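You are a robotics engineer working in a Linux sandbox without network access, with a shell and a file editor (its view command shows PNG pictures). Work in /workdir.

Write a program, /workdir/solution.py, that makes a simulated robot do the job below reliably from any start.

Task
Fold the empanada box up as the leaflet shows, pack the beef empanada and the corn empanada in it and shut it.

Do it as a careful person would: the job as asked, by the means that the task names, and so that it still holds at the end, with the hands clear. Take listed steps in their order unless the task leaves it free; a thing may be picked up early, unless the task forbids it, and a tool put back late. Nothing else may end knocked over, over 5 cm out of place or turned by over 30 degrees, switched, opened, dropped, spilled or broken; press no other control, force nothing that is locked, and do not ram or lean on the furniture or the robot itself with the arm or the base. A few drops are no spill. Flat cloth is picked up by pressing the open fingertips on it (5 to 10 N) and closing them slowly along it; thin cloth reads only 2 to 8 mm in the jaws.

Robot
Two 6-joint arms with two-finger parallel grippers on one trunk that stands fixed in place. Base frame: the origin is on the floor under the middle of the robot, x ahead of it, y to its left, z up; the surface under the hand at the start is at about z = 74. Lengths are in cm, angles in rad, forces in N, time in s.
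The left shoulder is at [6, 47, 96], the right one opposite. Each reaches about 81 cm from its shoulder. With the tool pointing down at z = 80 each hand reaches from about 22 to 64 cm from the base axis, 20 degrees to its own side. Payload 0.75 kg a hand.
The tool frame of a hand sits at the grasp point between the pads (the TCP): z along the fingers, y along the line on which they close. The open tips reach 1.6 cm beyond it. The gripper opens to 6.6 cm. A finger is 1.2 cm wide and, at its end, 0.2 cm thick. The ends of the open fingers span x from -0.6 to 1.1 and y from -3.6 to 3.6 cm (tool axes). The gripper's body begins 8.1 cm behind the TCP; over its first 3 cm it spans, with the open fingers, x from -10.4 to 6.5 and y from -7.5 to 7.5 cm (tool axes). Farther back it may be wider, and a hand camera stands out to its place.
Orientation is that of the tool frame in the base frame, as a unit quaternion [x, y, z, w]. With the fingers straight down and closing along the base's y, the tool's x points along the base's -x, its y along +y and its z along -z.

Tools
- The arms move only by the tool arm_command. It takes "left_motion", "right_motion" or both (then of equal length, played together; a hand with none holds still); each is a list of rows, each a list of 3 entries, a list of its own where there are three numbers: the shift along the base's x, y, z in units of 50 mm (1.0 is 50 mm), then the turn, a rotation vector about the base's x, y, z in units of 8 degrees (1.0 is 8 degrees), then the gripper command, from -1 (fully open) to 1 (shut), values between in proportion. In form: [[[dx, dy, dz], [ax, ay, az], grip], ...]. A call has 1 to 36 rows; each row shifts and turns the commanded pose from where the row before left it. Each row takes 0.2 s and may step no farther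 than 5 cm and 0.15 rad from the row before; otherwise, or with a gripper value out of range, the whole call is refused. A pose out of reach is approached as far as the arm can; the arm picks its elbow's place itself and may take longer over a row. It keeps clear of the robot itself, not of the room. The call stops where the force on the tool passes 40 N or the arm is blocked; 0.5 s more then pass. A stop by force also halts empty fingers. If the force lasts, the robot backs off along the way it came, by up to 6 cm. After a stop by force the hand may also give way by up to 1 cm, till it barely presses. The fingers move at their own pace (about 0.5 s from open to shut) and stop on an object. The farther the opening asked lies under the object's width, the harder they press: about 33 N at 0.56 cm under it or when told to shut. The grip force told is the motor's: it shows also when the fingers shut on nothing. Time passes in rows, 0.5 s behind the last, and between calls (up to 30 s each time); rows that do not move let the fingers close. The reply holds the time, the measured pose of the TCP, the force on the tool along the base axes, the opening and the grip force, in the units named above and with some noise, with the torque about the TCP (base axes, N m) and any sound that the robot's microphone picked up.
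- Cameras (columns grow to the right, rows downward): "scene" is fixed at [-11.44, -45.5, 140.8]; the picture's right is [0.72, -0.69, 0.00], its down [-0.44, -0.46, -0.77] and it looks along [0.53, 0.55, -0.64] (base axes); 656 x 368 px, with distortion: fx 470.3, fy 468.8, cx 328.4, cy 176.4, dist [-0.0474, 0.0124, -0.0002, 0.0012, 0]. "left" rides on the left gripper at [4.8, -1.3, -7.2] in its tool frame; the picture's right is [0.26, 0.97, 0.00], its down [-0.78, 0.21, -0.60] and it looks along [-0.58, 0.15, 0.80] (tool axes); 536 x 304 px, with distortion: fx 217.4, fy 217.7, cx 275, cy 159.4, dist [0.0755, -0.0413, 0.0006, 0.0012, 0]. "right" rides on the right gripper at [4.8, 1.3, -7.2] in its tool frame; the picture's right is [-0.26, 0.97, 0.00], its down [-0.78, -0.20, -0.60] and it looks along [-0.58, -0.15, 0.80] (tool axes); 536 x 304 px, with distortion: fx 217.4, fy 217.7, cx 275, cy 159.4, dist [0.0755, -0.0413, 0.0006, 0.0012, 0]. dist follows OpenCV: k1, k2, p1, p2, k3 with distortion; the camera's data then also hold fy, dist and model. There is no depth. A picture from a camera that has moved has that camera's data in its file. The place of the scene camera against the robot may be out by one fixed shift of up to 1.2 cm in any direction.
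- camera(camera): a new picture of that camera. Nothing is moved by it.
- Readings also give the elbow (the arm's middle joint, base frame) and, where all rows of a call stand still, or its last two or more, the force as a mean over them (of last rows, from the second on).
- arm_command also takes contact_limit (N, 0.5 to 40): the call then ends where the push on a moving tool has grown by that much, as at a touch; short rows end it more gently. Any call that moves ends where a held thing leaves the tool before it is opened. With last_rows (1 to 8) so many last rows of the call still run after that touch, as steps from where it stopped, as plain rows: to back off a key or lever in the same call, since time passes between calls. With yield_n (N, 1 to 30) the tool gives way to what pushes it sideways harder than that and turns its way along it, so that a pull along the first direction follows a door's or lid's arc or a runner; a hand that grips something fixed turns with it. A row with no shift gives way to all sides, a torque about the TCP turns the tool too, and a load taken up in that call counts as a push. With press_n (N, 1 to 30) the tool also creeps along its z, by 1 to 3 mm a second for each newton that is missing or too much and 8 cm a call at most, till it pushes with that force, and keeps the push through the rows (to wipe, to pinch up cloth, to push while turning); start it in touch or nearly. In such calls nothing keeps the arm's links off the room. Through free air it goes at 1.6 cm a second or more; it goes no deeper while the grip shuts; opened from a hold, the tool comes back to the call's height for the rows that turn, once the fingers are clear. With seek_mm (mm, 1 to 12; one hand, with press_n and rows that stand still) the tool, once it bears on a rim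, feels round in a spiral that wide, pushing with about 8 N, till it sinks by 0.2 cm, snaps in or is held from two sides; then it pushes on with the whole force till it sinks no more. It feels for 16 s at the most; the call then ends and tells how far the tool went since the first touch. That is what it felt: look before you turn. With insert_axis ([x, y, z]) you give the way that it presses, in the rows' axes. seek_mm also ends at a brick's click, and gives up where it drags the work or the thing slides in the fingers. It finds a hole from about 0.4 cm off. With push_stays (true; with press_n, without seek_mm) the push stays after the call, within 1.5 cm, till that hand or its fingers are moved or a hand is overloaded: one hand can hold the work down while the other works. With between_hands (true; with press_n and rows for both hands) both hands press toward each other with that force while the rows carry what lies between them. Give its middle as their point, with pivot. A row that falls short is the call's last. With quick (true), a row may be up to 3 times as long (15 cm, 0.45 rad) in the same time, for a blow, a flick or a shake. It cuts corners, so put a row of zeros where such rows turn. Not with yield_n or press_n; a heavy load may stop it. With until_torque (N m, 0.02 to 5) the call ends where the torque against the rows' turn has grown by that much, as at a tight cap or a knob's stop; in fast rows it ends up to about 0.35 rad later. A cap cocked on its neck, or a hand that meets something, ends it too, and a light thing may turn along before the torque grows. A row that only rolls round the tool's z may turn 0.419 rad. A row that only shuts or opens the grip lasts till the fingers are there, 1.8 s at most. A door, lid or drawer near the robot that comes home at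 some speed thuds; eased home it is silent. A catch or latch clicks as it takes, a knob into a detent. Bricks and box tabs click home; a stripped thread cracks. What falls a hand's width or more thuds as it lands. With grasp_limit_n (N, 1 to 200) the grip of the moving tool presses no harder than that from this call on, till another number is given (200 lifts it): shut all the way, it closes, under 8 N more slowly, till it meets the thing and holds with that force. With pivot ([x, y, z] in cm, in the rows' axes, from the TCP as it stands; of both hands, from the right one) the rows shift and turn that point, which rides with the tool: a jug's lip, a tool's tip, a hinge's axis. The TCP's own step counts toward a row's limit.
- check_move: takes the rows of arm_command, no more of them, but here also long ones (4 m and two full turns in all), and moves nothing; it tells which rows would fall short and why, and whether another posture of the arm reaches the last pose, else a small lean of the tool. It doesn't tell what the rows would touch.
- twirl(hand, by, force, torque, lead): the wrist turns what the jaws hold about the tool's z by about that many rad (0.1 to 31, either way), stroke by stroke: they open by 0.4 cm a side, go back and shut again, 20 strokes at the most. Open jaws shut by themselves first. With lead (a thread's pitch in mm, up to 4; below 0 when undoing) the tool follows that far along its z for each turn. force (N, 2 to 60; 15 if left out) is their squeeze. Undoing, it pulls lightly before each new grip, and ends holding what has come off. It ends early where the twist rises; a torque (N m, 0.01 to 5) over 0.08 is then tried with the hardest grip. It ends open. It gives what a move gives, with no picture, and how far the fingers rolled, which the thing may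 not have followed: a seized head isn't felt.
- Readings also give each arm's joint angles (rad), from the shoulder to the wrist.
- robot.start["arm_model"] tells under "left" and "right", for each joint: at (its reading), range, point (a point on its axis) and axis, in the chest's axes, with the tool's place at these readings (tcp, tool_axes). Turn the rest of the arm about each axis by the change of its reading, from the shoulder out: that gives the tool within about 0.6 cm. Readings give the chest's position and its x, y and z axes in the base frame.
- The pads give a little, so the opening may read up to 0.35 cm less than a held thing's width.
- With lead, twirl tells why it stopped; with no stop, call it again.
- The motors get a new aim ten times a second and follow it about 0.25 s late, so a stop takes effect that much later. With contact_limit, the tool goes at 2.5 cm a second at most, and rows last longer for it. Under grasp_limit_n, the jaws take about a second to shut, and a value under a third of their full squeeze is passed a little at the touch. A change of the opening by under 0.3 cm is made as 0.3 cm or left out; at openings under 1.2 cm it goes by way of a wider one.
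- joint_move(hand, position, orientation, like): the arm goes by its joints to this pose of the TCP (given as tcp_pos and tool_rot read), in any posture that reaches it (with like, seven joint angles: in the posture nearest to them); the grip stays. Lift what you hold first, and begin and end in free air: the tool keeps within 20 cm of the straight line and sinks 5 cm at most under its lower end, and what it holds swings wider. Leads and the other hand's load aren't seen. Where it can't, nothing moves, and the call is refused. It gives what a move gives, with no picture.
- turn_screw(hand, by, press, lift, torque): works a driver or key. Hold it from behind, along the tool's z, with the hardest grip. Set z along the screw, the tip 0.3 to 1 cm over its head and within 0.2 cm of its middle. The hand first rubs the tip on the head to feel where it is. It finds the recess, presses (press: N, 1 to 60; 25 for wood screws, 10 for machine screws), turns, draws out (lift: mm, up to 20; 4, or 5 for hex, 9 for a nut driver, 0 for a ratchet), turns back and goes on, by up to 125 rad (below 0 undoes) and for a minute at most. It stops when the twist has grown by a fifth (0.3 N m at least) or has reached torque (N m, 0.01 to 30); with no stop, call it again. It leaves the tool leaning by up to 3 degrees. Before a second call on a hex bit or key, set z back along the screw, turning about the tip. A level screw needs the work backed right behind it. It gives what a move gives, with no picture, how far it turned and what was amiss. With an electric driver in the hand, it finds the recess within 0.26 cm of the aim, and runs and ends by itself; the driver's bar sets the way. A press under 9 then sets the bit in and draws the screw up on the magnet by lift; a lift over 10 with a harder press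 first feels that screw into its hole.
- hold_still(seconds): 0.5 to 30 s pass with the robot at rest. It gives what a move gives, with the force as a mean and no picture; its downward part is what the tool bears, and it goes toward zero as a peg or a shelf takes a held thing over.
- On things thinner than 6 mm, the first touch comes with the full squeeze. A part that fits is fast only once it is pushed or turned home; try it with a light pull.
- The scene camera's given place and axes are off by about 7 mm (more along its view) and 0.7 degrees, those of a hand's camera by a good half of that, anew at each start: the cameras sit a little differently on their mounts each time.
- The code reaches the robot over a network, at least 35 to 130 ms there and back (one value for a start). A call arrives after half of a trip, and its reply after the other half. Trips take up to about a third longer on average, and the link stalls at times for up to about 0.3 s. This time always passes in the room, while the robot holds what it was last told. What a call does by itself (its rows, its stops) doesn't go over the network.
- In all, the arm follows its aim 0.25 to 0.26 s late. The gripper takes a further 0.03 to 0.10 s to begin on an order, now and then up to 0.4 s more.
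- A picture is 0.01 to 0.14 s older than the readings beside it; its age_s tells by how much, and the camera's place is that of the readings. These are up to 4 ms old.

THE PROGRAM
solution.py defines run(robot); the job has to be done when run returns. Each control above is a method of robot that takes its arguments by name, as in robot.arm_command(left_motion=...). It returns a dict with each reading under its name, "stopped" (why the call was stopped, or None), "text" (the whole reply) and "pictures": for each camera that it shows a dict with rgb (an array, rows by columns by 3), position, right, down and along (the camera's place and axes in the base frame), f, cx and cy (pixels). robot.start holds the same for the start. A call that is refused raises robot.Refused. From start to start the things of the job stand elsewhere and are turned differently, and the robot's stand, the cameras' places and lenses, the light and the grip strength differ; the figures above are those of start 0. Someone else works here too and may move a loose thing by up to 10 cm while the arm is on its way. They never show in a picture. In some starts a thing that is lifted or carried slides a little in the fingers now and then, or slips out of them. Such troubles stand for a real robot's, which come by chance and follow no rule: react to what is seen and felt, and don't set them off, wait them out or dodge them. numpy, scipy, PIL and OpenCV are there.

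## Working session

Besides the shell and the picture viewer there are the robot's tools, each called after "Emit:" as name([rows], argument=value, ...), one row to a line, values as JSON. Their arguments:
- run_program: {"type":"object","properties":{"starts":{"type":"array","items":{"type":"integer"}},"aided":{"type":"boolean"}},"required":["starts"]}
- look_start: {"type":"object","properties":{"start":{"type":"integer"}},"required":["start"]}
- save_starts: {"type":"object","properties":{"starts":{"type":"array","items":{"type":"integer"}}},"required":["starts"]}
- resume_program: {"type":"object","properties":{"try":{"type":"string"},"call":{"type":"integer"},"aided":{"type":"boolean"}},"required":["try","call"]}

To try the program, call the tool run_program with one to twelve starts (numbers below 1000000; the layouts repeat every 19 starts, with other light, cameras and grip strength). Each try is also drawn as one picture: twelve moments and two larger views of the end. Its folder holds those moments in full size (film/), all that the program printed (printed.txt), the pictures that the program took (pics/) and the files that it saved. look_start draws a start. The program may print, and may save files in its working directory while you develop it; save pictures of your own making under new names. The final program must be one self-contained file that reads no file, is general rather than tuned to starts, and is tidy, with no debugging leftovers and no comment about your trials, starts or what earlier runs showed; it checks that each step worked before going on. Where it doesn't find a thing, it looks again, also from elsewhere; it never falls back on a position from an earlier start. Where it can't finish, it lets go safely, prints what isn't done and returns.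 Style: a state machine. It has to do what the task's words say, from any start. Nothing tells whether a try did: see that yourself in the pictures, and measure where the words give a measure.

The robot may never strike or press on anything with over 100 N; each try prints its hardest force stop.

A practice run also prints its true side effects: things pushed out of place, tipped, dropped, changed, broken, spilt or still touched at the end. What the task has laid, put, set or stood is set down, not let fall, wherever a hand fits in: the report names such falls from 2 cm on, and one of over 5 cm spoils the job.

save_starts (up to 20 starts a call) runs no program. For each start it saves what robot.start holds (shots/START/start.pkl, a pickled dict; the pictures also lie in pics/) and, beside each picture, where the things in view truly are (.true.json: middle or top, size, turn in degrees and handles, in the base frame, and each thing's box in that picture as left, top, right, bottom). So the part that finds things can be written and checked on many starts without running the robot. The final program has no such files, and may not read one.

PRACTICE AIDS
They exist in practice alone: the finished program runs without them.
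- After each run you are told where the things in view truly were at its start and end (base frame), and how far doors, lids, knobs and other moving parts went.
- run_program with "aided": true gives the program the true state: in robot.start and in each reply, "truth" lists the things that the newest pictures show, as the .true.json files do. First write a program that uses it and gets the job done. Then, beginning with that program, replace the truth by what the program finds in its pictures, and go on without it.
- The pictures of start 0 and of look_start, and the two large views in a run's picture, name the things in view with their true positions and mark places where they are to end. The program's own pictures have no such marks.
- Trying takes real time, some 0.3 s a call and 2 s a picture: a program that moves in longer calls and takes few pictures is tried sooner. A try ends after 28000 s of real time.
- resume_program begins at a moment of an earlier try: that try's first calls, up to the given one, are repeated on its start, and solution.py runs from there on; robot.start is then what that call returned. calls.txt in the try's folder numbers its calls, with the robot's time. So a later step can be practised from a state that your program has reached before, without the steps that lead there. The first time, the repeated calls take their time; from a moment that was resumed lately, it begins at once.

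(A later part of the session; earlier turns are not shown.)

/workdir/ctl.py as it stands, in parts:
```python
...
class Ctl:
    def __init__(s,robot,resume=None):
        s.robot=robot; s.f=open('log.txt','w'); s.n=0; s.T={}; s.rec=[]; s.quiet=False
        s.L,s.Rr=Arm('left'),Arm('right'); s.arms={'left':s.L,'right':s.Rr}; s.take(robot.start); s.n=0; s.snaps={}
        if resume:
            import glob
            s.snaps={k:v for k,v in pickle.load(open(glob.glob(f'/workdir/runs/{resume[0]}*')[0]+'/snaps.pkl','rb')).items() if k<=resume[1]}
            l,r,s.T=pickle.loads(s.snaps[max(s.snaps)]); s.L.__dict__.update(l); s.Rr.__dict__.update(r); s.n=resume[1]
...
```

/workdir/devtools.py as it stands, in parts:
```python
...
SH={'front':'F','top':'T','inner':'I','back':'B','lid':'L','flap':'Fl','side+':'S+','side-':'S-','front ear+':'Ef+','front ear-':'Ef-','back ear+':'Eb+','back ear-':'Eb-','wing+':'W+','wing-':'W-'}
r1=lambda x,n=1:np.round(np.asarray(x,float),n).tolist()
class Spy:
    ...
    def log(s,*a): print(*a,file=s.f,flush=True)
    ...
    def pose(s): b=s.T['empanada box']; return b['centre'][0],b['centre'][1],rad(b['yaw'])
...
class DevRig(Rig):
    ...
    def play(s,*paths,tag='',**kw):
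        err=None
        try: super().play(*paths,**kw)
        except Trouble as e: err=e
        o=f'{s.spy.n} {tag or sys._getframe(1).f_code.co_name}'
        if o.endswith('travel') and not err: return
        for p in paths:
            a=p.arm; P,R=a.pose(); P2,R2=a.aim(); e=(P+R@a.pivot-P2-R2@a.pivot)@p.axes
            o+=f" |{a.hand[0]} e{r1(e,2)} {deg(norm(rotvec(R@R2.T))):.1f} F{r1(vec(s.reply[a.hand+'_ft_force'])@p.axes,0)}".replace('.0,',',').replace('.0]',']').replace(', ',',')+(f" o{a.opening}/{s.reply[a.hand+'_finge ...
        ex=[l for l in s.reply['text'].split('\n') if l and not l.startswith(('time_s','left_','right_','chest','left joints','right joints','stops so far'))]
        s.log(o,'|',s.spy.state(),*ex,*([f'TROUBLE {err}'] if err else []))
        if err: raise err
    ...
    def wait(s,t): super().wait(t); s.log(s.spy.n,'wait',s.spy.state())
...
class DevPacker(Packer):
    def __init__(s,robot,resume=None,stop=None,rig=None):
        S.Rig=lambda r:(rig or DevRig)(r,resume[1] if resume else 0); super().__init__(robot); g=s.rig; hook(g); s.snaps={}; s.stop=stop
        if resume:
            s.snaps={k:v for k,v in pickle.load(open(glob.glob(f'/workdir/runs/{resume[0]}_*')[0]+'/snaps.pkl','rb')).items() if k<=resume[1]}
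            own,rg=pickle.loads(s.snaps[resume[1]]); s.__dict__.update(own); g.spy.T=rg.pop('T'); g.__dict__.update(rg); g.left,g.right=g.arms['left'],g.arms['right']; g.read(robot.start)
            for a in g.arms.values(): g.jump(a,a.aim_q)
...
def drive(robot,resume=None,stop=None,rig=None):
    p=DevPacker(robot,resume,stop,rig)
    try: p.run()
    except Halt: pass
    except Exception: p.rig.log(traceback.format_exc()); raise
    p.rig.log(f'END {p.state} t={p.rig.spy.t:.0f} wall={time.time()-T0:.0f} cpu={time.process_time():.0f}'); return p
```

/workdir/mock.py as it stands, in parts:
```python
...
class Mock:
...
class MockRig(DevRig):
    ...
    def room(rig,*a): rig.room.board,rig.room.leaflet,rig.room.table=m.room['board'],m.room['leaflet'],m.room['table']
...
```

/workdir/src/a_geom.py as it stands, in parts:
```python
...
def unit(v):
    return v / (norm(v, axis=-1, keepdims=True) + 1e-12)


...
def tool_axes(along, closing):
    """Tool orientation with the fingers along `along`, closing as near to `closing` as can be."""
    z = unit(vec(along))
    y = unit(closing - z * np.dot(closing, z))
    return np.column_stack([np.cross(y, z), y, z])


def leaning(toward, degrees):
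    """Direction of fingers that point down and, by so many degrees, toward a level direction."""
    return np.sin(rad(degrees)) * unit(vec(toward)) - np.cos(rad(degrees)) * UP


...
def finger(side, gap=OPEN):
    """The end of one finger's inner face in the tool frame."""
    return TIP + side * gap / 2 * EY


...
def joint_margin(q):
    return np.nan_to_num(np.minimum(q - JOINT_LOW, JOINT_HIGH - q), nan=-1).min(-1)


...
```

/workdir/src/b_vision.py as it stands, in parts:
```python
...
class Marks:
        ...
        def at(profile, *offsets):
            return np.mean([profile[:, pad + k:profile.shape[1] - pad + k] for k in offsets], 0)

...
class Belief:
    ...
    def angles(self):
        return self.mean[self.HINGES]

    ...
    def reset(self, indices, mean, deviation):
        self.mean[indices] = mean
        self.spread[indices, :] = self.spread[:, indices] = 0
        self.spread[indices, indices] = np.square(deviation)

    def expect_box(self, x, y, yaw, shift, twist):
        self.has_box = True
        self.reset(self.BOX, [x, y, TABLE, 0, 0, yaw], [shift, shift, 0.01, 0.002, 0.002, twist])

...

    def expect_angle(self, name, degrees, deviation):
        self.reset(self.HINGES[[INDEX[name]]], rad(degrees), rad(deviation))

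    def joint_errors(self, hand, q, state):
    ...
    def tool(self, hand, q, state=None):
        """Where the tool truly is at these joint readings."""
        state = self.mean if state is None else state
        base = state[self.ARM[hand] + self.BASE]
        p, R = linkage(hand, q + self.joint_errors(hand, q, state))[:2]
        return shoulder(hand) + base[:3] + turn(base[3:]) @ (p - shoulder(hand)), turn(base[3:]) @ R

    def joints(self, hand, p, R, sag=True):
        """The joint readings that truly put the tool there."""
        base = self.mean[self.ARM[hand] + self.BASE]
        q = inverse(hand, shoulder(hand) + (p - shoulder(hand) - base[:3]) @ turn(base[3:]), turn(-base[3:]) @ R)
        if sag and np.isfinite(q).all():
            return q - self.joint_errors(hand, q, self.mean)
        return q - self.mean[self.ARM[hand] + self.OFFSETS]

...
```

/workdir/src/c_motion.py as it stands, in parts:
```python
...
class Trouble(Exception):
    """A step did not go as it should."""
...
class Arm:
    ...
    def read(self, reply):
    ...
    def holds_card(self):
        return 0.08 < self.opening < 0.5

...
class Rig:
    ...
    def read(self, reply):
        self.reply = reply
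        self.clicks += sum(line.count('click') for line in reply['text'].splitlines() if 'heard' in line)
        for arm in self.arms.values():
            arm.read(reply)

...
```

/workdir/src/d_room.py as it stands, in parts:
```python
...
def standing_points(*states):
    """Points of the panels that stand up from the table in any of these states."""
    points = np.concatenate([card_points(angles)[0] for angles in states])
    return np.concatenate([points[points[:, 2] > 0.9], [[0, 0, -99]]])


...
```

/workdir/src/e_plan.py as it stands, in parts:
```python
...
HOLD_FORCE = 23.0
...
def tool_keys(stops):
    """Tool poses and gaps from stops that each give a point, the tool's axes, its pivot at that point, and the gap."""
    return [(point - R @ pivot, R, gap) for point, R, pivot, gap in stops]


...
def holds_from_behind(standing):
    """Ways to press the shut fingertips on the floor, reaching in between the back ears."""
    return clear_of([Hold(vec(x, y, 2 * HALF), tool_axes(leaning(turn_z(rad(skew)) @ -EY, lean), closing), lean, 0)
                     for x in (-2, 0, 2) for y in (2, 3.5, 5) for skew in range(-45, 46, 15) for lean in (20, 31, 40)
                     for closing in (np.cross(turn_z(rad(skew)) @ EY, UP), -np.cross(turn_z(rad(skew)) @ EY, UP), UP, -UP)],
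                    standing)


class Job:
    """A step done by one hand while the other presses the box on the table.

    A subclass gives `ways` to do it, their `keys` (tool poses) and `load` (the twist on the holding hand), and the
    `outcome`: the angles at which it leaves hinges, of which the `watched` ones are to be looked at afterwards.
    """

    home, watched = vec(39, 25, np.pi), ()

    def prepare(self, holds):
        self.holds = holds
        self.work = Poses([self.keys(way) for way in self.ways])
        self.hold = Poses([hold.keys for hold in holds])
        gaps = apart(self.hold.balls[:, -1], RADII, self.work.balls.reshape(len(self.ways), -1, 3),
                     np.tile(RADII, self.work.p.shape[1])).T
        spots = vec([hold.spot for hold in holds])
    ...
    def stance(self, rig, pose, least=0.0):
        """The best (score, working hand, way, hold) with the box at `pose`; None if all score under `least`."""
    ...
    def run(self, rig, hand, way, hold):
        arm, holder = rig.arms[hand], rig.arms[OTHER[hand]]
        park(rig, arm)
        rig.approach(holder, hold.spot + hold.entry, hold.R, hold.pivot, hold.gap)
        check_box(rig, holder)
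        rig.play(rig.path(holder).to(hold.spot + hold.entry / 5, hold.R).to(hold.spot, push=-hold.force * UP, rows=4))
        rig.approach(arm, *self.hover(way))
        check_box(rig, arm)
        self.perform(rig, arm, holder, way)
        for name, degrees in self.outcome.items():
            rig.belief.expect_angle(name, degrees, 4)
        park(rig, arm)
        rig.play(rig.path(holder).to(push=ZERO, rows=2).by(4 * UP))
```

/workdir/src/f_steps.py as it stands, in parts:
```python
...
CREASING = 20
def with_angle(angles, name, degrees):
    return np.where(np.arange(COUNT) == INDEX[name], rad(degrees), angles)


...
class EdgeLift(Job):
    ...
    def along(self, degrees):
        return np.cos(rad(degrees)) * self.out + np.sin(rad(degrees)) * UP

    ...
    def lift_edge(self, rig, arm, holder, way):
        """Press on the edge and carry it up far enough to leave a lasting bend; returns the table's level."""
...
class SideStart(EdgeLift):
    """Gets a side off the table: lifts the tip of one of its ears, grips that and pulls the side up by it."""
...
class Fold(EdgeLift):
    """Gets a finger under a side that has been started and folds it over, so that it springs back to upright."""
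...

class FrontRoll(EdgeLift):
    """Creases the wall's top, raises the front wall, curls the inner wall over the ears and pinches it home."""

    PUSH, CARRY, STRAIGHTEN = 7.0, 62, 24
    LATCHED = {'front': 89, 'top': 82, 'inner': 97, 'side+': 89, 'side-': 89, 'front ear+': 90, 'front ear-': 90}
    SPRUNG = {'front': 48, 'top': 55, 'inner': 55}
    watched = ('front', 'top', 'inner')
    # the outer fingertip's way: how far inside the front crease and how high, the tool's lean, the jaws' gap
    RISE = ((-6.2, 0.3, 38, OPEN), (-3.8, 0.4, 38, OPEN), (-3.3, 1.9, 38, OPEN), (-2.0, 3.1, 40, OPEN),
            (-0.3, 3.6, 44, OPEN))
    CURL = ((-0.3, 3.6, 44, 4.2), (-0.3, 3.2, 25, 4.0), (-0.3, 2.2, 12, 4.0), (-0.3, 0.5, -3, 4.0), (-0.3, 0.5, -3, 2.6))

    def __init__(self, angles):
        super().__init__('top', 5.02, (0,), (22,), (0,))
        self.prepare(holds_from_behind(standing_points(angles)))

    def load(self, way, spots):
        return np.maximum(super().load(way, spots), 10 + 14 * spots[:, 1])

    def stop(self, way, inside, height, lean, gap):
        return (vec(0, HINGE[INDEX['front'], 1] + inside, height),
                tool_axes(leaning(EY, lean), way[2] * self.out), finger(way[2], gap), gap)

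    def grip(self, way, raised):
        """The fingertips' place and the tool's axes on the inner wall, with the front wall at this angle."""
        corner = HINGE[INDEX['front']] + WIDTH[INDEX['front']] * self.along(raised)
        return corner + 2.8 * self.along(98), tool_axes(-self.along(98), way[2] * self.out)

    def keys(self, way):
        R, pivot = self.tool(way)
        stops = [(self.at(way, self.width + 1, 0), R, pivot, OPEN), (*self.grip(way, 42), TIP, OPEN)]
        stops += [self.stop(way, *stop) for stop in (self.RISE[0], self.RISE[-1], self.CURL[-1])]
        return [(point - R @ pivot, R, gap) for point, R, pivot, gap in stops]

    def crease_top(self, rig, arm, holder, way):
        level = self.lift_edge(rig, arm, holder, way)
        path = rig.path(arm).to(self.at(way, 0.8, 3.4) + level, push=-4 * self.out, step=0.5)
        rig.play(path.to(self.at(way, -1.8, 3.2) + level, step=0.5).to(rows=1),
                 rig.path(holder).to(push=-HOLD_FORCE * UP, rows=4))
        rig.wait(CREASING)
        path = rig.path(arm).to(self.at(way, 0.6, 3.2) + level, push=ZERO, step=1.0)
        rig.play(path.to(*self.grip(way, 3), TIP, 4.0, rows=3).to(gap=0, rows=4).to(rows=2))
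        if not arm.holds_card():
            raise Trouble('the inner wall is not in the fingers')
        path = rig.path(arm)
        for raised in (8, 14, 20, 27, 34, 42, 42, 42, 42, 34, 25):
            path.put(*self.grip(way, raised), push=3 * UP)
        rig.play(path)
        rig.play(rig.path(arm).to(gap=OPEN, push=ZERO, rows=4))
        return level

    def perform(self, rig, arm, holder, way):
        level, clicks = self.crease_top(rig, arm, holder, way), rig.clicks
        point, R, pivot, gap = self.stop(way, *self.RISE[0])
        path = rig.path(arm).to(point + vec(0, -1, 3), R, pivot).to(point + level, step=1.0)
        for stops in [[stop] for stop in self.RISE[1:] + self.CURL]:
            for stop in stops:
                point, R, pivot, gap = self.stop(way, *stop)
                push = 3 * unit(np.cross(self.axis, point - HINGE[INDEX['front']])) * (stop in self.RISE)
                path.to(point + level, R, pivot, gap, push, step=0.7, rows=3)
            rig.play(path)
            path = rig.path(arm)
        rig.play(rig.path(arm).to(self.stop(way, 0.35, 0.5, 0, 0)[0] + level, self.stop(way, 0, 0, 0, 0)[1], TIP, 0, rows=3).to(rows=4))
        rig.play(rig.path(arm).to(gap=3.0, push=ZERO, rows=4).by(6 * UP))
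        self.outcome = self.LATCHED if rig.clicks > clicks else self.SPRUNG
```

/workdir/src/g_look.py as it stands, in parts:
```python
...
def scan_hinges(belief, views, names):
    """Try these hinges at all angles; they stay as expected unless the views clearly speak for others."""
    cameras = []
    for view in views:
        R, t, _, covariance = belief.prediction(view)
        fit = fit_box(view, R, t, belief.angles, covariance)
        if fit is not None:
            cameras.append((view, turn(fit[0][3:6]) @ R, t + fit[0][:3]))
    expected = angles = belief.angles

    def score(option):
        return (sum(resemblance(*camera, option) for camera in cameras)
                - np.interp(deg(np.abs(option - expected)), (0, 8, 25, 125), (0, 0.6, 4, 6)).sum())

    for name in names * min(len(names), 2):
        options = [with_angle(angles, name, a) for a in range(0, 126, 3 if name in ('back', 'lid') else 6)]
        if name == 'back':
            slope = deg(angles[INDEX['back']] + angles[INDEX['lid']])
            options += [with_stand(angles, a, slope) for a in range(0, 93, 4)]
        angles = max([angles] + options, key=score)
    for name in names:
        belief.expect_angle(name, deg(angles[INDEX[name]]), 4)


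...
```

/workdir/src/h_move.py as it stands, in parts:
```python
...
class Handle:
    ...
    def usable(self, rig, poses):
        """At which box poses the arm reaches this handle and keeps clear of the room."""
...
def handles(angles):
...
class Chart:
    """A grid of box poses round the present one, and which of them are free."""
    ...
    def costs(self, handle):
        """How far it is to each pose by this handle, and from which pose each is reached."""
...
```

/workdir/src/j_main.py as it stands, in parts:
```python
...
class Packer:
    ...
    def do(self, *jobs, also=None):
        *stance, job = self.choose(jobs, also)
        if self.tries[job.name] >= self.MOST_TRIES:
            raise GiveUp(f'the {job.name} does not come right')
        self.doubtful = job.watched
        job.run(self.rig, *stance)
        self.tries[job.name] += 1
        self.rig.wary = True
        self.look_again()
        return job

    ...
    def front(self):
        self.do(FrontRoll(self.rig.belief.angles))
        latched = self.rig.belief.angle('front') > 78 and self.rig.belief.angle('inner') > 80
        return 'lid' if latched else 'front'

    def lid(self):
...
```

```bash
cd /workdir && python3 - <<'E'
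s=open('src/f_steps.py').read()
i=s.index('class FrontRoll')
new='''class FrontRoll(EdgeLift):
    """Creases the wall's top, raises the front wall, curls the inner wall over the ears and pinches it home."""

    PUSH, CARRY, STRAIGHTEN = 7.0, 62, 24
    CREASED = {'front': 12, 'top': 72}
    SPRUNG = {'front': 48, 'top': 66, 'inner': 30}
    LATCHED = {'front': 89, 'top': 82, 'inner': 97, 'side+': 89, 'side-': 89, 'front ear+': 90, 'front ear-': 90}
    watched = ('front', 'top', 'inner')
    # the outer fingertip's way: how far inside the front crease and how high, and the tool's lean
    RISE = ((-6.2, 0.3, 38), (-3.8, 0.4, 38), (-3.3, 1.9, 38), (-2.0, 3.1, 40), (-0.1, 3.4, 42))
    PINCH, SHUT_WALL = vec(0, -7.3, 0.6), 1.25

    def __init__(self, angles):
        super().__init__('top', 5.02, (0,), (22,), (0,))
        front, top = deg(angles[[INDEX['front'], INDEX['top']]])
        self.creased = front > 25 or (front > 8 and top > 40)
        self.rise = self.RISE[2 * int(front > 25):]
        self.prepare(holds_from_behind(standing_points(angles)))

    def load(self, way, spots):
        return np.maximum(super().load(way, spots), 10 + 14 * spots[:, 1])

    def axes(self, way, lean):
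        return tool_axes(leaning(EY, lean), way[2] * self.out)

    def stop(self, way, inside, height, lean):
        return vec(0, HINGE[INDEX['front'], 1] + inside, height), self.axes(way, lean), finger(way[2]), OPEN

    def curl(self, way, slope):
        """The inner fingertip near the inner wall's edge, with that wall at a slope and the outer tip on the front."""
        radius, lean = np.interp(slope, (200, 245), (3.5, 3.9)), np.interp(slope, (150, 180, 220), (42, 21, 0))
        tip = vec(0, -6.97, 4.68) + radius * self.along(slope) + HALF * self.along(slope - 90)
        gap = (tip[1] + 7.85) / np.cos(rad(lean))
        return tip, self.axes(way, lean), finger(-way[2], gap), gap

    def grip(self, way, raised):
        """The fingertips' place and the tool's axes on the inner wall, with the front wall at this angle."""
        corner = HINGE[INDEX['front']] + WIDTH[INDEX['front']] * self.along(raised)
        return corner + 2.8 * self.along(98), self.axes(way, -8)

    def hover(self, way):
        if not self.creased:
            return super().hover(way)
        point, R, pivot, gap = self.stop(way, *self.rise[0])
        return point - 5 * R[:, 2], R, pivot, gap

    def keys(self, way):
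        stops = [self.hover(way), *(self.stop(way, *stop) for stop in self.rise[::2]), self.curl(way, 245)]
        if not self.creased:
            stops += [(self.at(way, self.width + 1, 0), *self.tool(way), OPEN), (*self.grip(way, 42), TIP, OPEN)]
        return tool_keys(stops)

    def crease_top(self, rig, arm, holder, way):
        level = self.lift_edge(rig, arm, holder, way)
        path = rig.path(arm).to(self.at(way, 0.8, 3.4) + level, push=-4 * self.out, step=0.5)
        rig.play(path.to(self.at(way, -1.8, 3.2) + level, step=0.5).to(rows=1),
                 rig.path(holder).to(push=-HOLD_FORCE * UP, rows=4))
        rig.wait(CREASING)
        path = rig.path(arm).to(self.at(way, 0.6, 3.2) + level, push=ZERO, step=1.0)
        rig.play(path.to(*self.grip(way, 3), TIP, 4.0, rows=3).to(gap=0, rows=4).to(rows=2))
        if not arm.holds_card():
            raise Trouble('the inner wall is not in the fingers')
        rig.belief.expect_angles(self.CREASED)
        path = rig.path(arm)
        for raised in (8, 14, 20, 27, 34, 42, 42, 42, 42, 34, 25):
            path.put(*self.grip(way, raised), push=3 * UP)
        rig.play(path)
        point, R, pivot, _ = self.stop(way, *self.RISE[0])
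        rig.play(rig.path(arm).to(gap=OPEN, push=ZERO, rows=4).to(point + vec(0, -1, 3), R, pivot))
        return level

    def perform(self, rig, arm, holder, way):
        level, clicks = ZERO if self.creased else self.crease_top(rig, arm, holder, way), rig.clicks
        rig.belief.expect_angles(self.SPRUNG)
        path = rig.path(arm)
        for stop in self.rise:
            point, R, pivot, gap = self.stop(way, *stop)
            push = 3.5 * unit(np.cross(self.axis, point - HINGE[INDEX['front']])) * (stop != self.rise[0])
            path.to(point + level, R, pivot, gap, push, step=0.7, rows=3)
        rig.play(path)
        for slopes in ((148, 160, 170, 178, 182), (170, 158, 158), (168, 176, 181, 186), (192, 200), (208, 218, 228), (238, 246)):
            path = rig.path(arm)
            for slope in slopes:
                point, R, pivot, gap = self.curl(way, slope)
                push = np.interp(slope, (160, 190), (3.5, 1.5)) * EY - np.interp(slope, (160, 185, 200, 246), (0, 3, 7, 3)) * UP
                path.to(point + level, R, pivot, gap, push, rows=3)
            rig.play(path)
        rig.play(rig.path(arm).by(-0.6 * UP, push=EY, rows=3))
        for lean in (0, -5, 4, -5, 4, 0):
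            rig.play(rig.path(arm).to(self.PINCH + level, self.axes(way, lean), TIP, 0, rows=4).to(rows=2))
            if arm.opening < self.SHUT_WALL and lean == 0:
                break
        path = rig.path(arm).to(self.PINCH + level + 0.4 * UP, self.axes(way, 0), gap=3.0, push=ZERO, rows=3)
        rig.play(path.to(vec(0, -8.3, 1.2), pivot=finger(way[2]), gap=OPEN, rows=4).by(6 * UP, step=1.5))
        self.outcome = self.LATCHED if rig.clicks > clicks else self.SPRUNG
'''
s=s[:i]+new
open('src/f_steps.py','w').write(s)
s=open('src/b_vision.py').read()
s=s.replace('''    def expect_angle(self, name, degrees, deviation):
        self.reset(self.HINGES[[INDEX[name]]], rad(degrees), rad(deviation))
''','''    def expect_angles(self, degrees):
        """Take these hinges to be at about these angles (by name)."""
        for name, angle in degrees.items():
            self.reset(self.HINGES[[INDEX[name]]], rad(angle), rad(4))
''')
open('src/b_vision.py','w').write(s)
s=open('src/e_plan.py').read()
s=s.replace('''        for name, degrees in self.outcome.items():
            rig.belief.expect_angle(name, degrees, 4)
''','''        rig.belief.expect_angles(self.outcome)
''')
open('src/e_plan.py','w').write(s)
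s=open('src/g_look.py').read()
s=s.replace('''    for name in names:
        belief.expect_angle(name, deg(angles[INDEX[name]]), 4)
''','''    belief.expect_angles({name: deg(angles[INDEX[name]]) for name in names})
''')
open('src/g_look.py','w').write(s)
s=open('devtools.py').read()
s=s.replace("f'/workdir/runs/{resume[0]}_*'","f'/workdir/runs/{resume[0]}*'")
open('devtools.py','w').write(s)
E
grep -n "expect_angle(" src/*.py
cat > solution.py <<'E'
import sys; sys.path.insert(0,'/workdir')
from devtools import drive
def run(robot): drive(robot,('056_start7',188),stop=lambda p:p.state!='front' or p.troubles['front']+p.tries['top']>=3)
E
export OMP_NUM_THREADS=1 OPENBLAS_NUM_THREADS=1; python3 mock.py 7
```

```text
7 done 1106s 451c 109p cpu40 M Sir1.0 M For1.0 M Sir1.0 Fol0.6 Eal1.0 Eal1.0 Eal1.0 Eal0.8 M Frl0.6 M Lir1.0 M Wir1.0 Wir1.0 M Wir1.0 Wir0.6 M Flr0.9 M Par1.0 Par1.0 Shl1.0
```

Emit:
resume_program(try="056_start7", call=188, aided=true)

```text
start 7: the program ran to its end; ended at 795 s after 50 calls; force stops 0; side effects: none; picture: runs/057_start7/film.png
truly, at the start (base frame, cm): empanada box middle [35.9, 8.4, 74.1], turned 9.0 degrees; beef empanada middle [34.5, -17.4, 76.1], turned -12.0 degrees; empanada box inside top [35.9, 8.6, 74.3], turned 9.0 degrees; corn empanada middle [31.2, -26.9, 76.1], turned -27.0 degrees; serving board middle [32.8, -22.1, 74.4], turned -19.0 degrees; empanada box back wall middle [34.3, 18.2, 74.1], turned to -0.0 degrees (shut 90.0, open 0.0); empanada box left side middle [25.6, 6.7, 74.1], turned to 0.0 degrees (shut 90.0, open 0.0); empanada box left back ear middle [24.0, 16.5, 74.1], turned to 0.0 degrees (shut 90.0, open 0.0); empanada box right side middle [46.2, 10.1, 74.1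], turned to 0.0 degrees (shut 90.0, open 0.0); empanada box right back ear middle [44.6, 19.9, 74.1], turned to 0.0 degrees (shut 90.0, open 0.0); empanada box front wall middle [37.5, -1.4, 74.1], turned to -0.0 degrees (shut 90.0, open 0.0); empanada box lid middle [32.8, 27.5, 74.1], turned to 0.0 degrees (shut 90.0, open 0.0); empanada box left front ear middle [27.3, -3.3, 74.1], turned to -0.0 degrees (shut 90.0, open 0.0); empanada box wall top middle [38.0, -3.9, 74.1], turned to -0.0 degrees (shut 90.0, open 0.0); empanada box left lid wing middle [23.4, 26.2, 74.1], turned to 0.0 degrees (shut 90.0, open 0.0); empanada box inner wall middle [38.4, -6.4, 74.1], turned to 0.0 degrees (shut 90.0, open 0.0)
truly, at the end (base frame, cm): empanada box middle [32.6, 21.9, 74.1], turned -180.0 degrees; beef empanada middle [34.5, -17.4, 76.1], turned -12.0 degrees; empanada box inside top [32.6, 21.7, 74.3], turned -180.0 degrees; corn empanada middle [31.2, -26.9, 76.1], turned -27.0 degrees; empanada box left side middle [40.8, 21.9, 76.4], turned to 88.8 degrees (shut 90.0, open 0.0); empanada box wall top middle [32.6, 29.2, 78.7], turned to 83.1 degrees (shut 90.0, open 0.0); empanada box left back ear middle [38.3, 14.5, 76.4], turned to 89.8 degrees (shut 90.0, open 0.0); empanada box inner wall middle [32.6, 28.8, 76.5], turned to 95.9 degrees (shut 90.0, open 0.0); empanada box front wall middle [32.6, 29.6, 76.4], turned to 89.4 degrees (shut 90.0, open 0.0); empanada box back wall middle [32.6, 11.9, 74.2], turned to 0.0 degrees (shut 90.0, open 0.0); empanada box right back ear middle [27.0, 14.6, 76.4], turned to 90.7 degrees (shut 90.0, open 0.0); empanada box right side middle [24.4, 21.9, 76.4], turned to 88.8 degrees (shut 90.0, open 0.0); empanada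 box left lid wing middle [42.1, 2.3, 74.2], turned to 0.2 degrees (shut 90.0, open 0.0); serving board middle [32.8, -22.1, 74.4], turned -19.0 degrees; empanada box lid middle [32.6, 2.5, 74.2], turned to -0.0 degrees (shut 90.0, open 0.0); empanada box leaflet middle [71.8, 0.0, 87.3], turned -99.0 degrees
truly, parts that move: empanada box back wall turns from 90 (shut) to 0 (open) degrees: -0 at the start, -1.8 to 0.3 on the way, 0 at the end; empanada box left side turns from 90 (shut) to 0 (open) degrees: 0 at the start, 0 to 140.5 on the way, 88.8 at the end; empanada box left back ear turns from 90 (shut) to 0 (open) degrees: 0 at the start, -12.7 to 150.2 on the way, 89.8 at the end; empanada box right side turns from 90 (shut) to 0 (open) degrees: 0 at the start, 0 to 132.1 on the way, 88.8 at the end; empanada box right back ear turns from 90 (shut) to 0 (open) degrees: 0 at the start, -0.3 to 151.6 on the way, 90.7 at the end; empanada box front wall turns from 90 (shut) to 0 (open) degrees: -0 at the start, -0 to 92.8 on the way, 89.4 at the end; empanada box lid turns from 90 (shut) to 0 (open) degrees: 0 at the start, -0.1 to 2.6 on the way, -0 at the end; empanada box left front ear turns from 90 (shut) to 0 (open) degrees: -0 at the start, -15.1 to 121.9 on the way, 89.6 at the end
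```

```bash
cd /workdir && grep -vE '^  |CHECK|move_box' runs/057_start7/log.txt | cut -c1-190
```

```text
188 JUMP left [0.001, -0.001, 0.002, -0.004, -0.005, 0.004]
189 JUMP right [0.003, -0.002, 0.003, -0.001, -0.001, 0.004]
== 190 front t=653 wall=755 cpu=1
MOVE left grip [-8.2, 3.5, 1.8] to [32.6, 21.0],180 in 10
198 INSPECT err[0.2, -0.7],-0.6  | 32.5,21.8,-179  cpu1
JOB FrontRoll top 0.56 left (0, 0, 1, 22) hold ([0.0, 5.0], 40) at [32.7, 21.1],180 cpu5
203 run |r e[0.18,0.25,-0.04] 1.1 F[-2,-3,22] | 32.5,21.8,-179 
206 touch_down |l e[0.09,0.02,-0.03] 0.2 F[3,-1,3] | 32.5,21.7,-179 
207 lift_edge |l e[0.23,0.23,-0.19] 0.6 F[3,-6,-1] |r e[0.21,0.33,-0.05] 1.7 F[0,5,26] | 32.5,21.7,-179 T=50 I=15
208 crease_top |l e[-0.03,0.14,-0.04] 0.4 F[4,-8,2] |r e[0.21,0.32,-0.05] 1.6 F[1,4,29] | 32.5,21.7,-179 F=10 T=114 I=9 Ef+=79 Ef-=76
209 wait 32.5,21.7,-180 F=7 T=120 I=8 Ef+=82 Ef-=80
210 crease_top |l e[0.13,-0.15,-0.16] 0.3 F[-1,3,5] o0.19/33 | 32.5,21.7,-180 F=0 T=92 I=4.9 Ef+=72 Ef-=72
211 crease_top |l e[0.13,-0.02,0.01] 0.5 F[0,0,2] o0.18/33 | 32.5,21.7,-180 F=24 T=74 I=0.5 S-=82
212 crease_top |l e[0.04,0.08,-0.05] 0.1 F[-1,1,2] | 32.5,21.7,-180 F=13 T=71 I=0.6
213 perform |l e[0.07,0.12,0.09] 0.8 F[3,-6,3] | 32.5,21.7,-180 F=90 T=58 S+=74 S-=77 Ef+=107 Ef-=104
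214 perform |l e[0.17,0.1,0.48] 1.0 F[9,-10,17] o4.79/0 | 32.5,21.7,-180 F=93 T=68 I=14 S+=83 S-=84 Ef+=118 Ef-=116
215 perform |l e[0.11,0.26,0.04] 0.6 F[-1,-3,1] o5.16/2 | 32.5,21.7,-180 F=90 T=69 I=1.6 S+=82 Ef+=104 Ef-=100
216 perform |l e[0.08,0.13,-0.06] 0.2 F[3,-3,4] o4.56/0 | 32.5,21.7,-180 T=88 I=6 S+=90 S-=90 Ef-=99
217 perform |l e[0.08,-0.05,-0.09] 0.1 F[3,-5,6] o4.24/0 | 32.5,21.7,-180 F=89 T=97 I=12 S+=92 Ef+=97 Ef-=90
218 STOP at key 8 stopped in row 9 (left hand): the held thing left the tool; the commanded pose is now the measured one 32.5,21.7,-180 F=90 T=98 I=36 S+=91 Ef+=90
219 perform |l e[0.02,0.05,-0.08] 0.3 F[3,-4,6] o3.46/2 | 32.5,21.7,-180 I=37
220 perform |l e[-0.09,-0,0.04] 0.5 F[-1,-1,8] o2.46/3 | 32.5,21.7,-180 T=99 I=56
221 perform |l e[-0.12,0.03,0.41] 0.6 F[2,-1,14] o2.54/6 | 32.5,21.7,-180 T=98
222 perform |l e[-0.12,0.46,0.37] 0.9 F[-2,2,6] o1.83/26 | 32.5,21.7,-180 F=88 T=82 I=83 S+=89 S-=89
223 perform |l e[-0.15,0.42,0.3] 0.6 F[5,-4,10] o1.79/24 | 32.5,21.6,-180 F=91 T=75 I=92 S+=88 S-=88 Ef+=91 Ef-=91
224 perform |l e[-0.16,0.07,0.26] 0.8 F[-1,1,5] o0.86/29 | 32.5,21.6,-180 F=90 T=72 I=108 Ef+=90 Ef-=90
225 perform |l e[-0.17,-0.05,0.19] 0.5 F[3,-7,10] o0.87/30 | 32.5,21.6,-180 T=80 I=100 S+=89 S-=89 heard: click, click
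226 perform |l e[-0.18,0.07,0.16] 0.6 F[-2,0,2] o0.86/29 | 32.5,21.6,-180 
227 perform |l e[-0.17,0.03,0.13] 0.5 F[4,-5,7] o0.82/28 | 32.5,21.6,-180 T=83 I=98
228 perform |l e[0.06,-0.19,-0.2] 0.5 F[-0,-1,-3] | 32.5,21.6,-180 F=89 I=96
230 run |r e[0.04,0.04,-0.34] 0.1 F[-5,-6,-3] | 32.6,21.9,-180 
231 JUMP right [0.013, -0.0, 0.019, -0.014, -0.019, 0.02]
238 INSPECT err[0.2, -0.6],-0.6 T~18(83) | 32.6,21.9,-180  cpu8
== 238 lid t=795 wall=966 cpu=14
END lid t=795 wall=966 cpu=14
```

```bash
cd /workdir && python3 - <<'E'
s=open('src/f_steps.py').read()
s=s.replace("""        for slopes in ((148, 160, 170, 178, 182), (170, 158, 158), (168, 176, 181, 186), (192, 200), (208, 218, 228), (238, 246)):
            path = rig.path(arm)
            for slope in slopes:
                point, R, pivot, gap = self.curl(way, slope)
                push = np.interp(slope, (160, 190), (3.5, 1.5)) * EY - np.interp(slope, (160, 185, 200, 246), (0, 3, 7, 3)) * UP
                path.to(point + level, R, pivot, gap, push, rows=3)
            rig.play(path)
        rig.play(rig.path(arm).by(-0.6 * UP, push=EY, rows=3))
        for lean in (0, -5, 4, -5, 4, 0):
            rig.play(rig.path(arm).to(self.PINCH + level, self.axes(way, lean), TIP, 0, rows=4).to(rows=2))
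            if arm.opening < self.SHUT_WALL and lean == 0:
                break
        path = rig.path(arm).to(self.PINCH + level + 0.4 * UP, self.axes(way, 0), gap=3.0, push=ZERO, rows=3)
        rig.play(path.to(vec(0, -8.3, 1.2), pivot=finger(way[2]), gap=OPEN, rows=4).by(6 * UP, step=1.5))
        self.outcome = self.LATCHED if rig.clicks > clicks else self.SPRUNG
""","""        for slopes in self.CURL:
            path = rig.path(arm)
            for slope in slopes:
                point, R, pivot, gap = self.curl(way, slope)
                push = vec(0, np.interp(slope, (160, 190), (3.5, 1.5)), -np.interp(slope, (160, 185, 200, 246), (0, 3, 7, 3)))
                path.to(point + level, R, pivot, gap, push, rows=3)
            rig.play(path)
        rig.play(rig.path(arm).to(vec(0, -7.9, self.PINCH[2]) + level, pivot=finger(way[2], 3.3), gap=3.3, push=EY, rows=5))
        for lean in (0, 4, -5) * 4:
            rig.play(rig.path(arm).to(self.PINCH + level, self.axes(way, lean), TIP, 0, rows=4).to(rows=2))
            if rig.clicks > clicks:
                break
        pinched = arm.opening < self.SHUT_WALL
        rig.play(rig.path(arm).to(self.PINCH + level + 0.4 * UP, self.axes(way, 0), gap=3.0, push=ZERO, rows=3))
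        if pinched or rig.clicks > clicks:
            rig.belief.expect_angles(self.LATCHED)
            self.watched = ['front']
        rig.play(rig.path(arm).to(vec(0, -8.3, 1.2), pivot=finger(way[2]), gap=OPEN, rows=4).by(6 * UP, step=1.5))
""")
s=s.replace("""    PINCH, SHUT_WALL = vec(0, -7.3, 0.6), 1.25
""","""    # the inner wall's slopes; it is let up in between, so that the ears slip back against the front wall
    CURL = ((148, 160, 168, 175), (165, 158, 158), (168, 176, 182), (170, 162, 162), (172, 180, 186), (192, 200),
            (208, 218, 228, 236, 242))
    PINCH, SHUT_WALL = vec(0, -7.3, 0.55), 1.25
""")
open('src/f_steps.py','w').write(s)
s=open('src/e_plan.py').read()
s=s.replace("home, watched = vec(39, 25, np.pi), ()","home, outcome, watched = vec(39, 25, np.pi), {}, ()")
open('src/e_plan.py','w').write(s)
s=open('src/j_main.py').read()
s=s.replace("""        self.doubtful = job.watched
        job.run(self.rig, *stance)
""","""        try:
            job.run(self.rig, *stance)
        finally:
            self.doubtful = job.watched
""")
s=s.replace("""        self.do(FrontRoll(self.rig.belief.angles))
        latched = self.rig.belief.angle('front') > 78 and self.rig.belief.angle('inner') > 80
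        return 'lid' if latched else 'front'
""","""        if self.rig.belief.angle('front') > 78 and self.rig.belief.angle('inner') > 80:
            return 'lid'
        self.do(FrontRoll(self.rig.belief.angles))
        return 'front'
""")
open('src/j_main.py','w').write(s)
s=open('devtools.py').read()
s=s.replace("""        except Trouble as e: err=e
        o=f'{s.spy.n}""","""        except Trouble as e: err=e
        if isinstance(err,NoWay):
            for p in paths:
                q=s.belief.joints(p.arm.hand,vec([k[0] for k in p.keys]),vec([k[1] for k in p.keys]),sag=False); m=joint_margin(q); k=m.argmin(); s.log('NOWAY',p.arm.hand,k,len(m),r1(q[k],2),r1(p.keys[k][0]))
        o=f'{s.spy.n}""")
open('devtools.py','w').write(s)
E
export OMP_NUM_THREADS=1 OPENBLAS_NUM_THREADS=1; (python3 mock.py 9 11 12 > /tmp/m1.txt 2>&1 &  python3 mock.py 15 17 10 > /tmp/m2.txt 2>&1; wait); for i in 9 10 11 12 15 17; do echo $i; grep -B2 -A1 -m1 NOWAY /tmp/mock/$i/log.txt | cut -c1-100 | grep -E 'NOWAY'; grep JOB /tmp/mock/$i/log.txt | tail -1; done
python3 - <<'E'
import pickle,numpy as np
for i in range(19):
    r=pickle.load(open(f'/workdir/v/room{i}.pkl','rb')); f=lambda p:f'{p[0]:.0f},{p[1]:.0f},{np.degrees(p[2]):.0f}'
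    t=r['table']; print(i,'box',f(r['box']),'board',f(r['board']),'leaflet',f(r['leaflet']),'table x',t[:,0].min(),t[:,0].max(),'y',t[:,1].min(),t[:,1].max())
E
```

```text
9
NOWAY right 15 22 [0.87, 0.33, 1.99, 1.06, 0.42, -3.06] [31.7, -5.8, 86.8]
JOB LidLift lid 1.00 right (0, 0, 1, 22) hold ([-0.0, -0.8], -18) at [34.9, 17.7],173 cpu0
10
NOWAY right 15 22 [0.86, 0.43, 1.81, 0.96, 0.55, -3.05] [32.7, -2.7, 86.8]
JOB LidLift lid 1.00 right (0, 0, 1, 22) hold ([-0.0, -0.8], -18) at [32.5, 20.9],181 cpu0
11
NOWAY right 19 22 [1.29, nan, nan, nan, nan, nan] [23.7, 16.0, 79.9]
NOWAY left 0 6 [0.6, 0.49, 2.03, 0.49, 0.71, 1.08] [32.4, 21.6, 76.0]
JOB SideStart back ear+ 0.25 right (0, 0, 1, 14) hold ([3.3, 2.1], -18) at [35.8, 22.8],170 cpu0
12
NOWAY left 3 16 [0.65, 1.31, 0.38, -0.1, 2.02, 1.38] [46.7, 18.6, 77.8]
JOB SideStart front ear+ 0.24 left (0, 0, -1, 14) hold ([-3.3, -0.8], 40) at [30.5, 20.2],43 cpu1
15
NOWAY right 4 12 [0.93, 0.77, 1.55, -1.01, 0.14, -1.25] [44.3, 0.1, 78.3]
JOB SideStart front ear+ 0.90 right (0, 0, 1, 14) hold ([3.3, -0.8], -18) at [38.0, 11.0],-9 cpu0
17
NOWAY left 1 16 [0.82, 0.26, 2.48, 1.54, 0.1, -0.21] [27.1, 21.5, 77.4]
JOB SideStart back ear- 0.10 left (0, 0, 1, 14) hold ([-3.3, -3.7], 40) at [41.1, 16.6],28 cpu0
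0 box 42,22,164 board 36,-26,25 leaflet 64,16,-7 table x 19.0 80.0 y -47.0 73.0
1 box 43,32,161 board 46,-14,61 leaflet 73,15,-15 table x 27.0 80.0 y -37.0 84.0
2 box 32,5,29 board 42,-24,-77 leaflet 57,17,2 table x 20.0 80.0 y -51.0 69.0
3 box 48,34,-9 board 44,-7,65 leaflet 70,25,0 table x 23.0 80.0 y -38.0 83.0
4 box 29,24,155 board 42,-18,-39 leaflet 56,21,8 table x 19.0 80.0 y -47.0 73.0
5 box 40,24,-24 board 50,-18,19 leaflet 64,32,-18 table x 24.0 80.0 y -42.0 78.0
6 box 30,30,-161 board 29,-10,29 leaflet 58,28,-16 table x 20.0 80.0 y -32.0 89.0
7 box 36,8,9 board 32,-24,-19 leaflet 62,2,-13 table x 21.0 80.0 y -53.0 67.0
8 box 32,16,173 board 37,-29,80 leaflet 58,19,8 table x 19.0 80.0 y -52.0 68.0
9 box 38,22,163 board 48,-24,1 leaflet 64,27,18 table x 23.0 80.0 y -40.0 78.0
10 box 48,27,161 board 54,-13,-68 leaflet 66,29,-17 table x 23.0 80.0 y -39.0 87.0
11 box 34,29,170 board 36,-20,-3 leaflet 56,32,1 table x 13.0 80.0 y -38.0 84.0
12 box 34,20,43 board 32,-24,-4 leaflet 60,15,-6 table x 13.0 80.0 y -48.0 83.0
13 box 36,21,174 board 42,-26,-8 leaflet 57,16,-13 table x 18.0 80.0 y -49.0 70.0
14 box 37,20,-166 board 38,-25,50 leaflet 57,9,-4 table x 18.0 80.0 y -47.0 73.0
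15 box 38,11,-9 board 46,-20,83 leaflet 69,2,-10 table x 23.0 80.0 y -49.0 69.0
16 box 31,18,1 board 33,-30,-15 leaflet 59,17,-9 table x 21.0 80.0 y -47.0 72.0
17 box 41,37,28 board 52,-13,78 leaflet 66,25,13 table x 24.0 80.0 y -34.0 89.0
18 box 38,21,-20 board 38,-29,73 leaflet 62,7,-18 table x 19.0 80.0 y -48.0 72.0
```

```bash
cd /workdir && cat > feas.py <<'E'
"offline feasibility helpers"
import sys; sys.path.insert(0,'/workdir')
from mock import *
def rig_of(i,angles={},pose=None):
    m=Mock(i); g=Rig(m); g.room.board,g.room.leaflet,g.room.table=m.room['board'],m.room['leaflet'],m.room['table']
    g.belief.expect_box(*(m.room['box'] if pose is None else pose),1,.1); g.belief.expect_angles(angles); return g
def reach(g):
    here=g.belief.pose; ways=sorted([h for h in handles(g.belief.angles) if h.usable(g,here[None])[0]],key=lambda h:h.cost)[:14]
    c=Chart(g,not ways[0].pressed); cost=np.min([c.costs(h)[0] for h in ways],0); return c.poses[np.isfinite(cost)]
def best(g,job,poses):
    b=(0,None,None)
    for p in poses:
        s=job.stance(g,p,b[0])
        if s: b=(s[0],p,s)
        if b[0]>=1: break
    return f'{b[0]:.2f}'+(f'@{b[1][0]:.0f},{b[1][1]:.0f}{b[2][1][0]}' if b[0] else '')
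E
cat > /tmp/f1.py <<'E'
import sys; sys.path.insert(0,'/workdir')
from feas import *
z=np.zeros(COUNT); jobs={e:SideStart(e,z) for e in ('back ear+','front ear+','back ear-','front ear-')}
jobs.update({e:Fold(e,with_angle(z,e,11)) for e in ('side+','side-')})
for i in range(19):
    g=rig_of(i); P=reach(g); print(i,round(deg(g.belief.pose[2])),len(P),f'x{P[:,0].min():.0f}-{P[:,0].max():.0f} y{P[:,1].min():.0f}-{P[:,1].max():.0f}',*[SH[n]+' '+best(g,j,P) for n,j in jobs.items()],flush=True)
E
export OMP_NUM_THREADS=1 OPENBLAS_NUM_THREADS=1; time python3 /tmp/f1.py
```

```text
0 164 197 x27-54 y16-46 Eb+ 0.81@40,18r Ef+ 0.57@36,16l Eb- 1.00@36,16r Ef- 0.57@36,16l S+ 0.86@45,18l S- 0.86@36,24l
1 161 161 x35-58 y26-46 Eb+ 0.00 Ef+ 0.00 Eb- 0.00 Ef- 0.00 S+ 0.54@44,30l S- 0.86@37,26l
2 29 171 x29-41 y1-45 Eb+ 0.00 Ef+ 0.23@33,1r Eb- 0.00 Ef- 1.00@32,7r S+ 1.00@29,11l S- 1.00@38,5r
3 -9 246 x27-56 y20-46 Eb+ 0.29@29,20l Ef+ 0.04@27,26r Eb- 0.02@30,22l Ef- 0.00 S+ 0.82@35,24l S- 0.00
4 155 302 x23-50 y-8-46 Eb+ 0.97@43,18r Ef+ 1.00@31,-6l Eb- 1.00@32,18r Ef- 1.00@26,-2l S+ 0.86@44,14l S- 0.89@32,16l
5 -24 247 x27-52 y8-46 Eb+ 1.00@34,8l Ef+ 1.00@31,20r Eb- 1.00@34,8l Ef- 1.00@43,16r S+ 0.90@33,16l S- 0.73@42,12l
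6 -161 81 x24-39 y30-46 Eb+ 0.00 Ef+ 0.00 Eb- 0.00 Ef- 0.00 S+ 0.00 S- 0.80@31,30l
7 9 330 x28-58 y4-46 Eb+ 0.42@45,12l Ef+ 0.07@34,6r Eb- 0.91@43,4l Ef- 1.00@36,12r S+ 1.00@31,8l S- 1.00@43,4r
8 173 147 x26-43 y12-46 Eb+ 1.00@40,14r Ef+ 1.00@37,12l Eb- 1.00@32,12r Ef- 1.00@32,12l S+ 0.86@43,14l S- 1.00@34,12l
9 163 126 x30-48 y12-46 Eb+ 0.98@41,16r Ef+ 0.85@35,12l Eb- 1.00@35,12r Ef- 0.86@35,12l S+ 0.86@45,18l S- 0.86@36,26l
10 161 192 x31-57 y17-47 Eb+ 0.70@42,19r Ef+ 0.51@37,17l Eb- 1.00@37,17r Ef- 0.42@37,17l S+ 0.64@45,21l S- 0.86@37,25l
11 170 106 x24-40 y23-47 Eb+ 0.25@36,23r Ef+ 0.05@34,23l Eb- 0.00 Ef- 0.05@34,23l S+ 0.07@40,23l S- 0.86@34,23l
12 43 218 x26-46 y4-46 Eb+ 0.00 Ef+ 0.24@31,20l Eb- 0.00 Ef- 0.00 S+ 1.00@26,18l S- 1.00@34,10r
13 174 168 x26-48 y17-45 Eb+ 0.74@39,17r Ef+ 0.57@35,17l Eb- 1.00@32,17r Ef- 0.57@32,17l S+ 0.69@42,17l S- 0.95@35,19l
14 -166 164 x22-40 y18-46 Eb+ 0.25@30,18r Ef+ 0.00 Eb- 0.00 Ef- 0.00 S+ 0.54@39,20l S- 1.00@34,20l
15 -9 413 x27-59 y7-47 Eb+ 1.00@33,9l Ef+ 1.00@27,23r Eb- 1.00@35,9l Ef- 1.00@41,15r S+ 0.94@32,11l S- 1.00@44,7r
16 1 258 x28-47 y-0-46 Eb+ 0.79@40,8l Ef+ 0.87@31,10r Eb- 1.00@38,-0l Ef- 1.00@38,6r S+ 1.00@32,14l S- 0.96@43,12r
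17 28 171 x34-52 y13-47 Eb+ 0.00 Ef+ 0.00 Eb- 0.10@41,17l Ef- 0.00 S+ 1.00@34,13l S- 1.00@37,15r
18 -20 414 x23-58 y-1-47 Eb+ 1.00@34,9l Ef+ 1.00@31,19r Eb- 1.00@34,1l Ef- 1.00@43,15r S+ 1.00@34,1r S- 1.00@41,-1l
real	0m12.992s
user	0m12.752s
sys	0m0.158s
```

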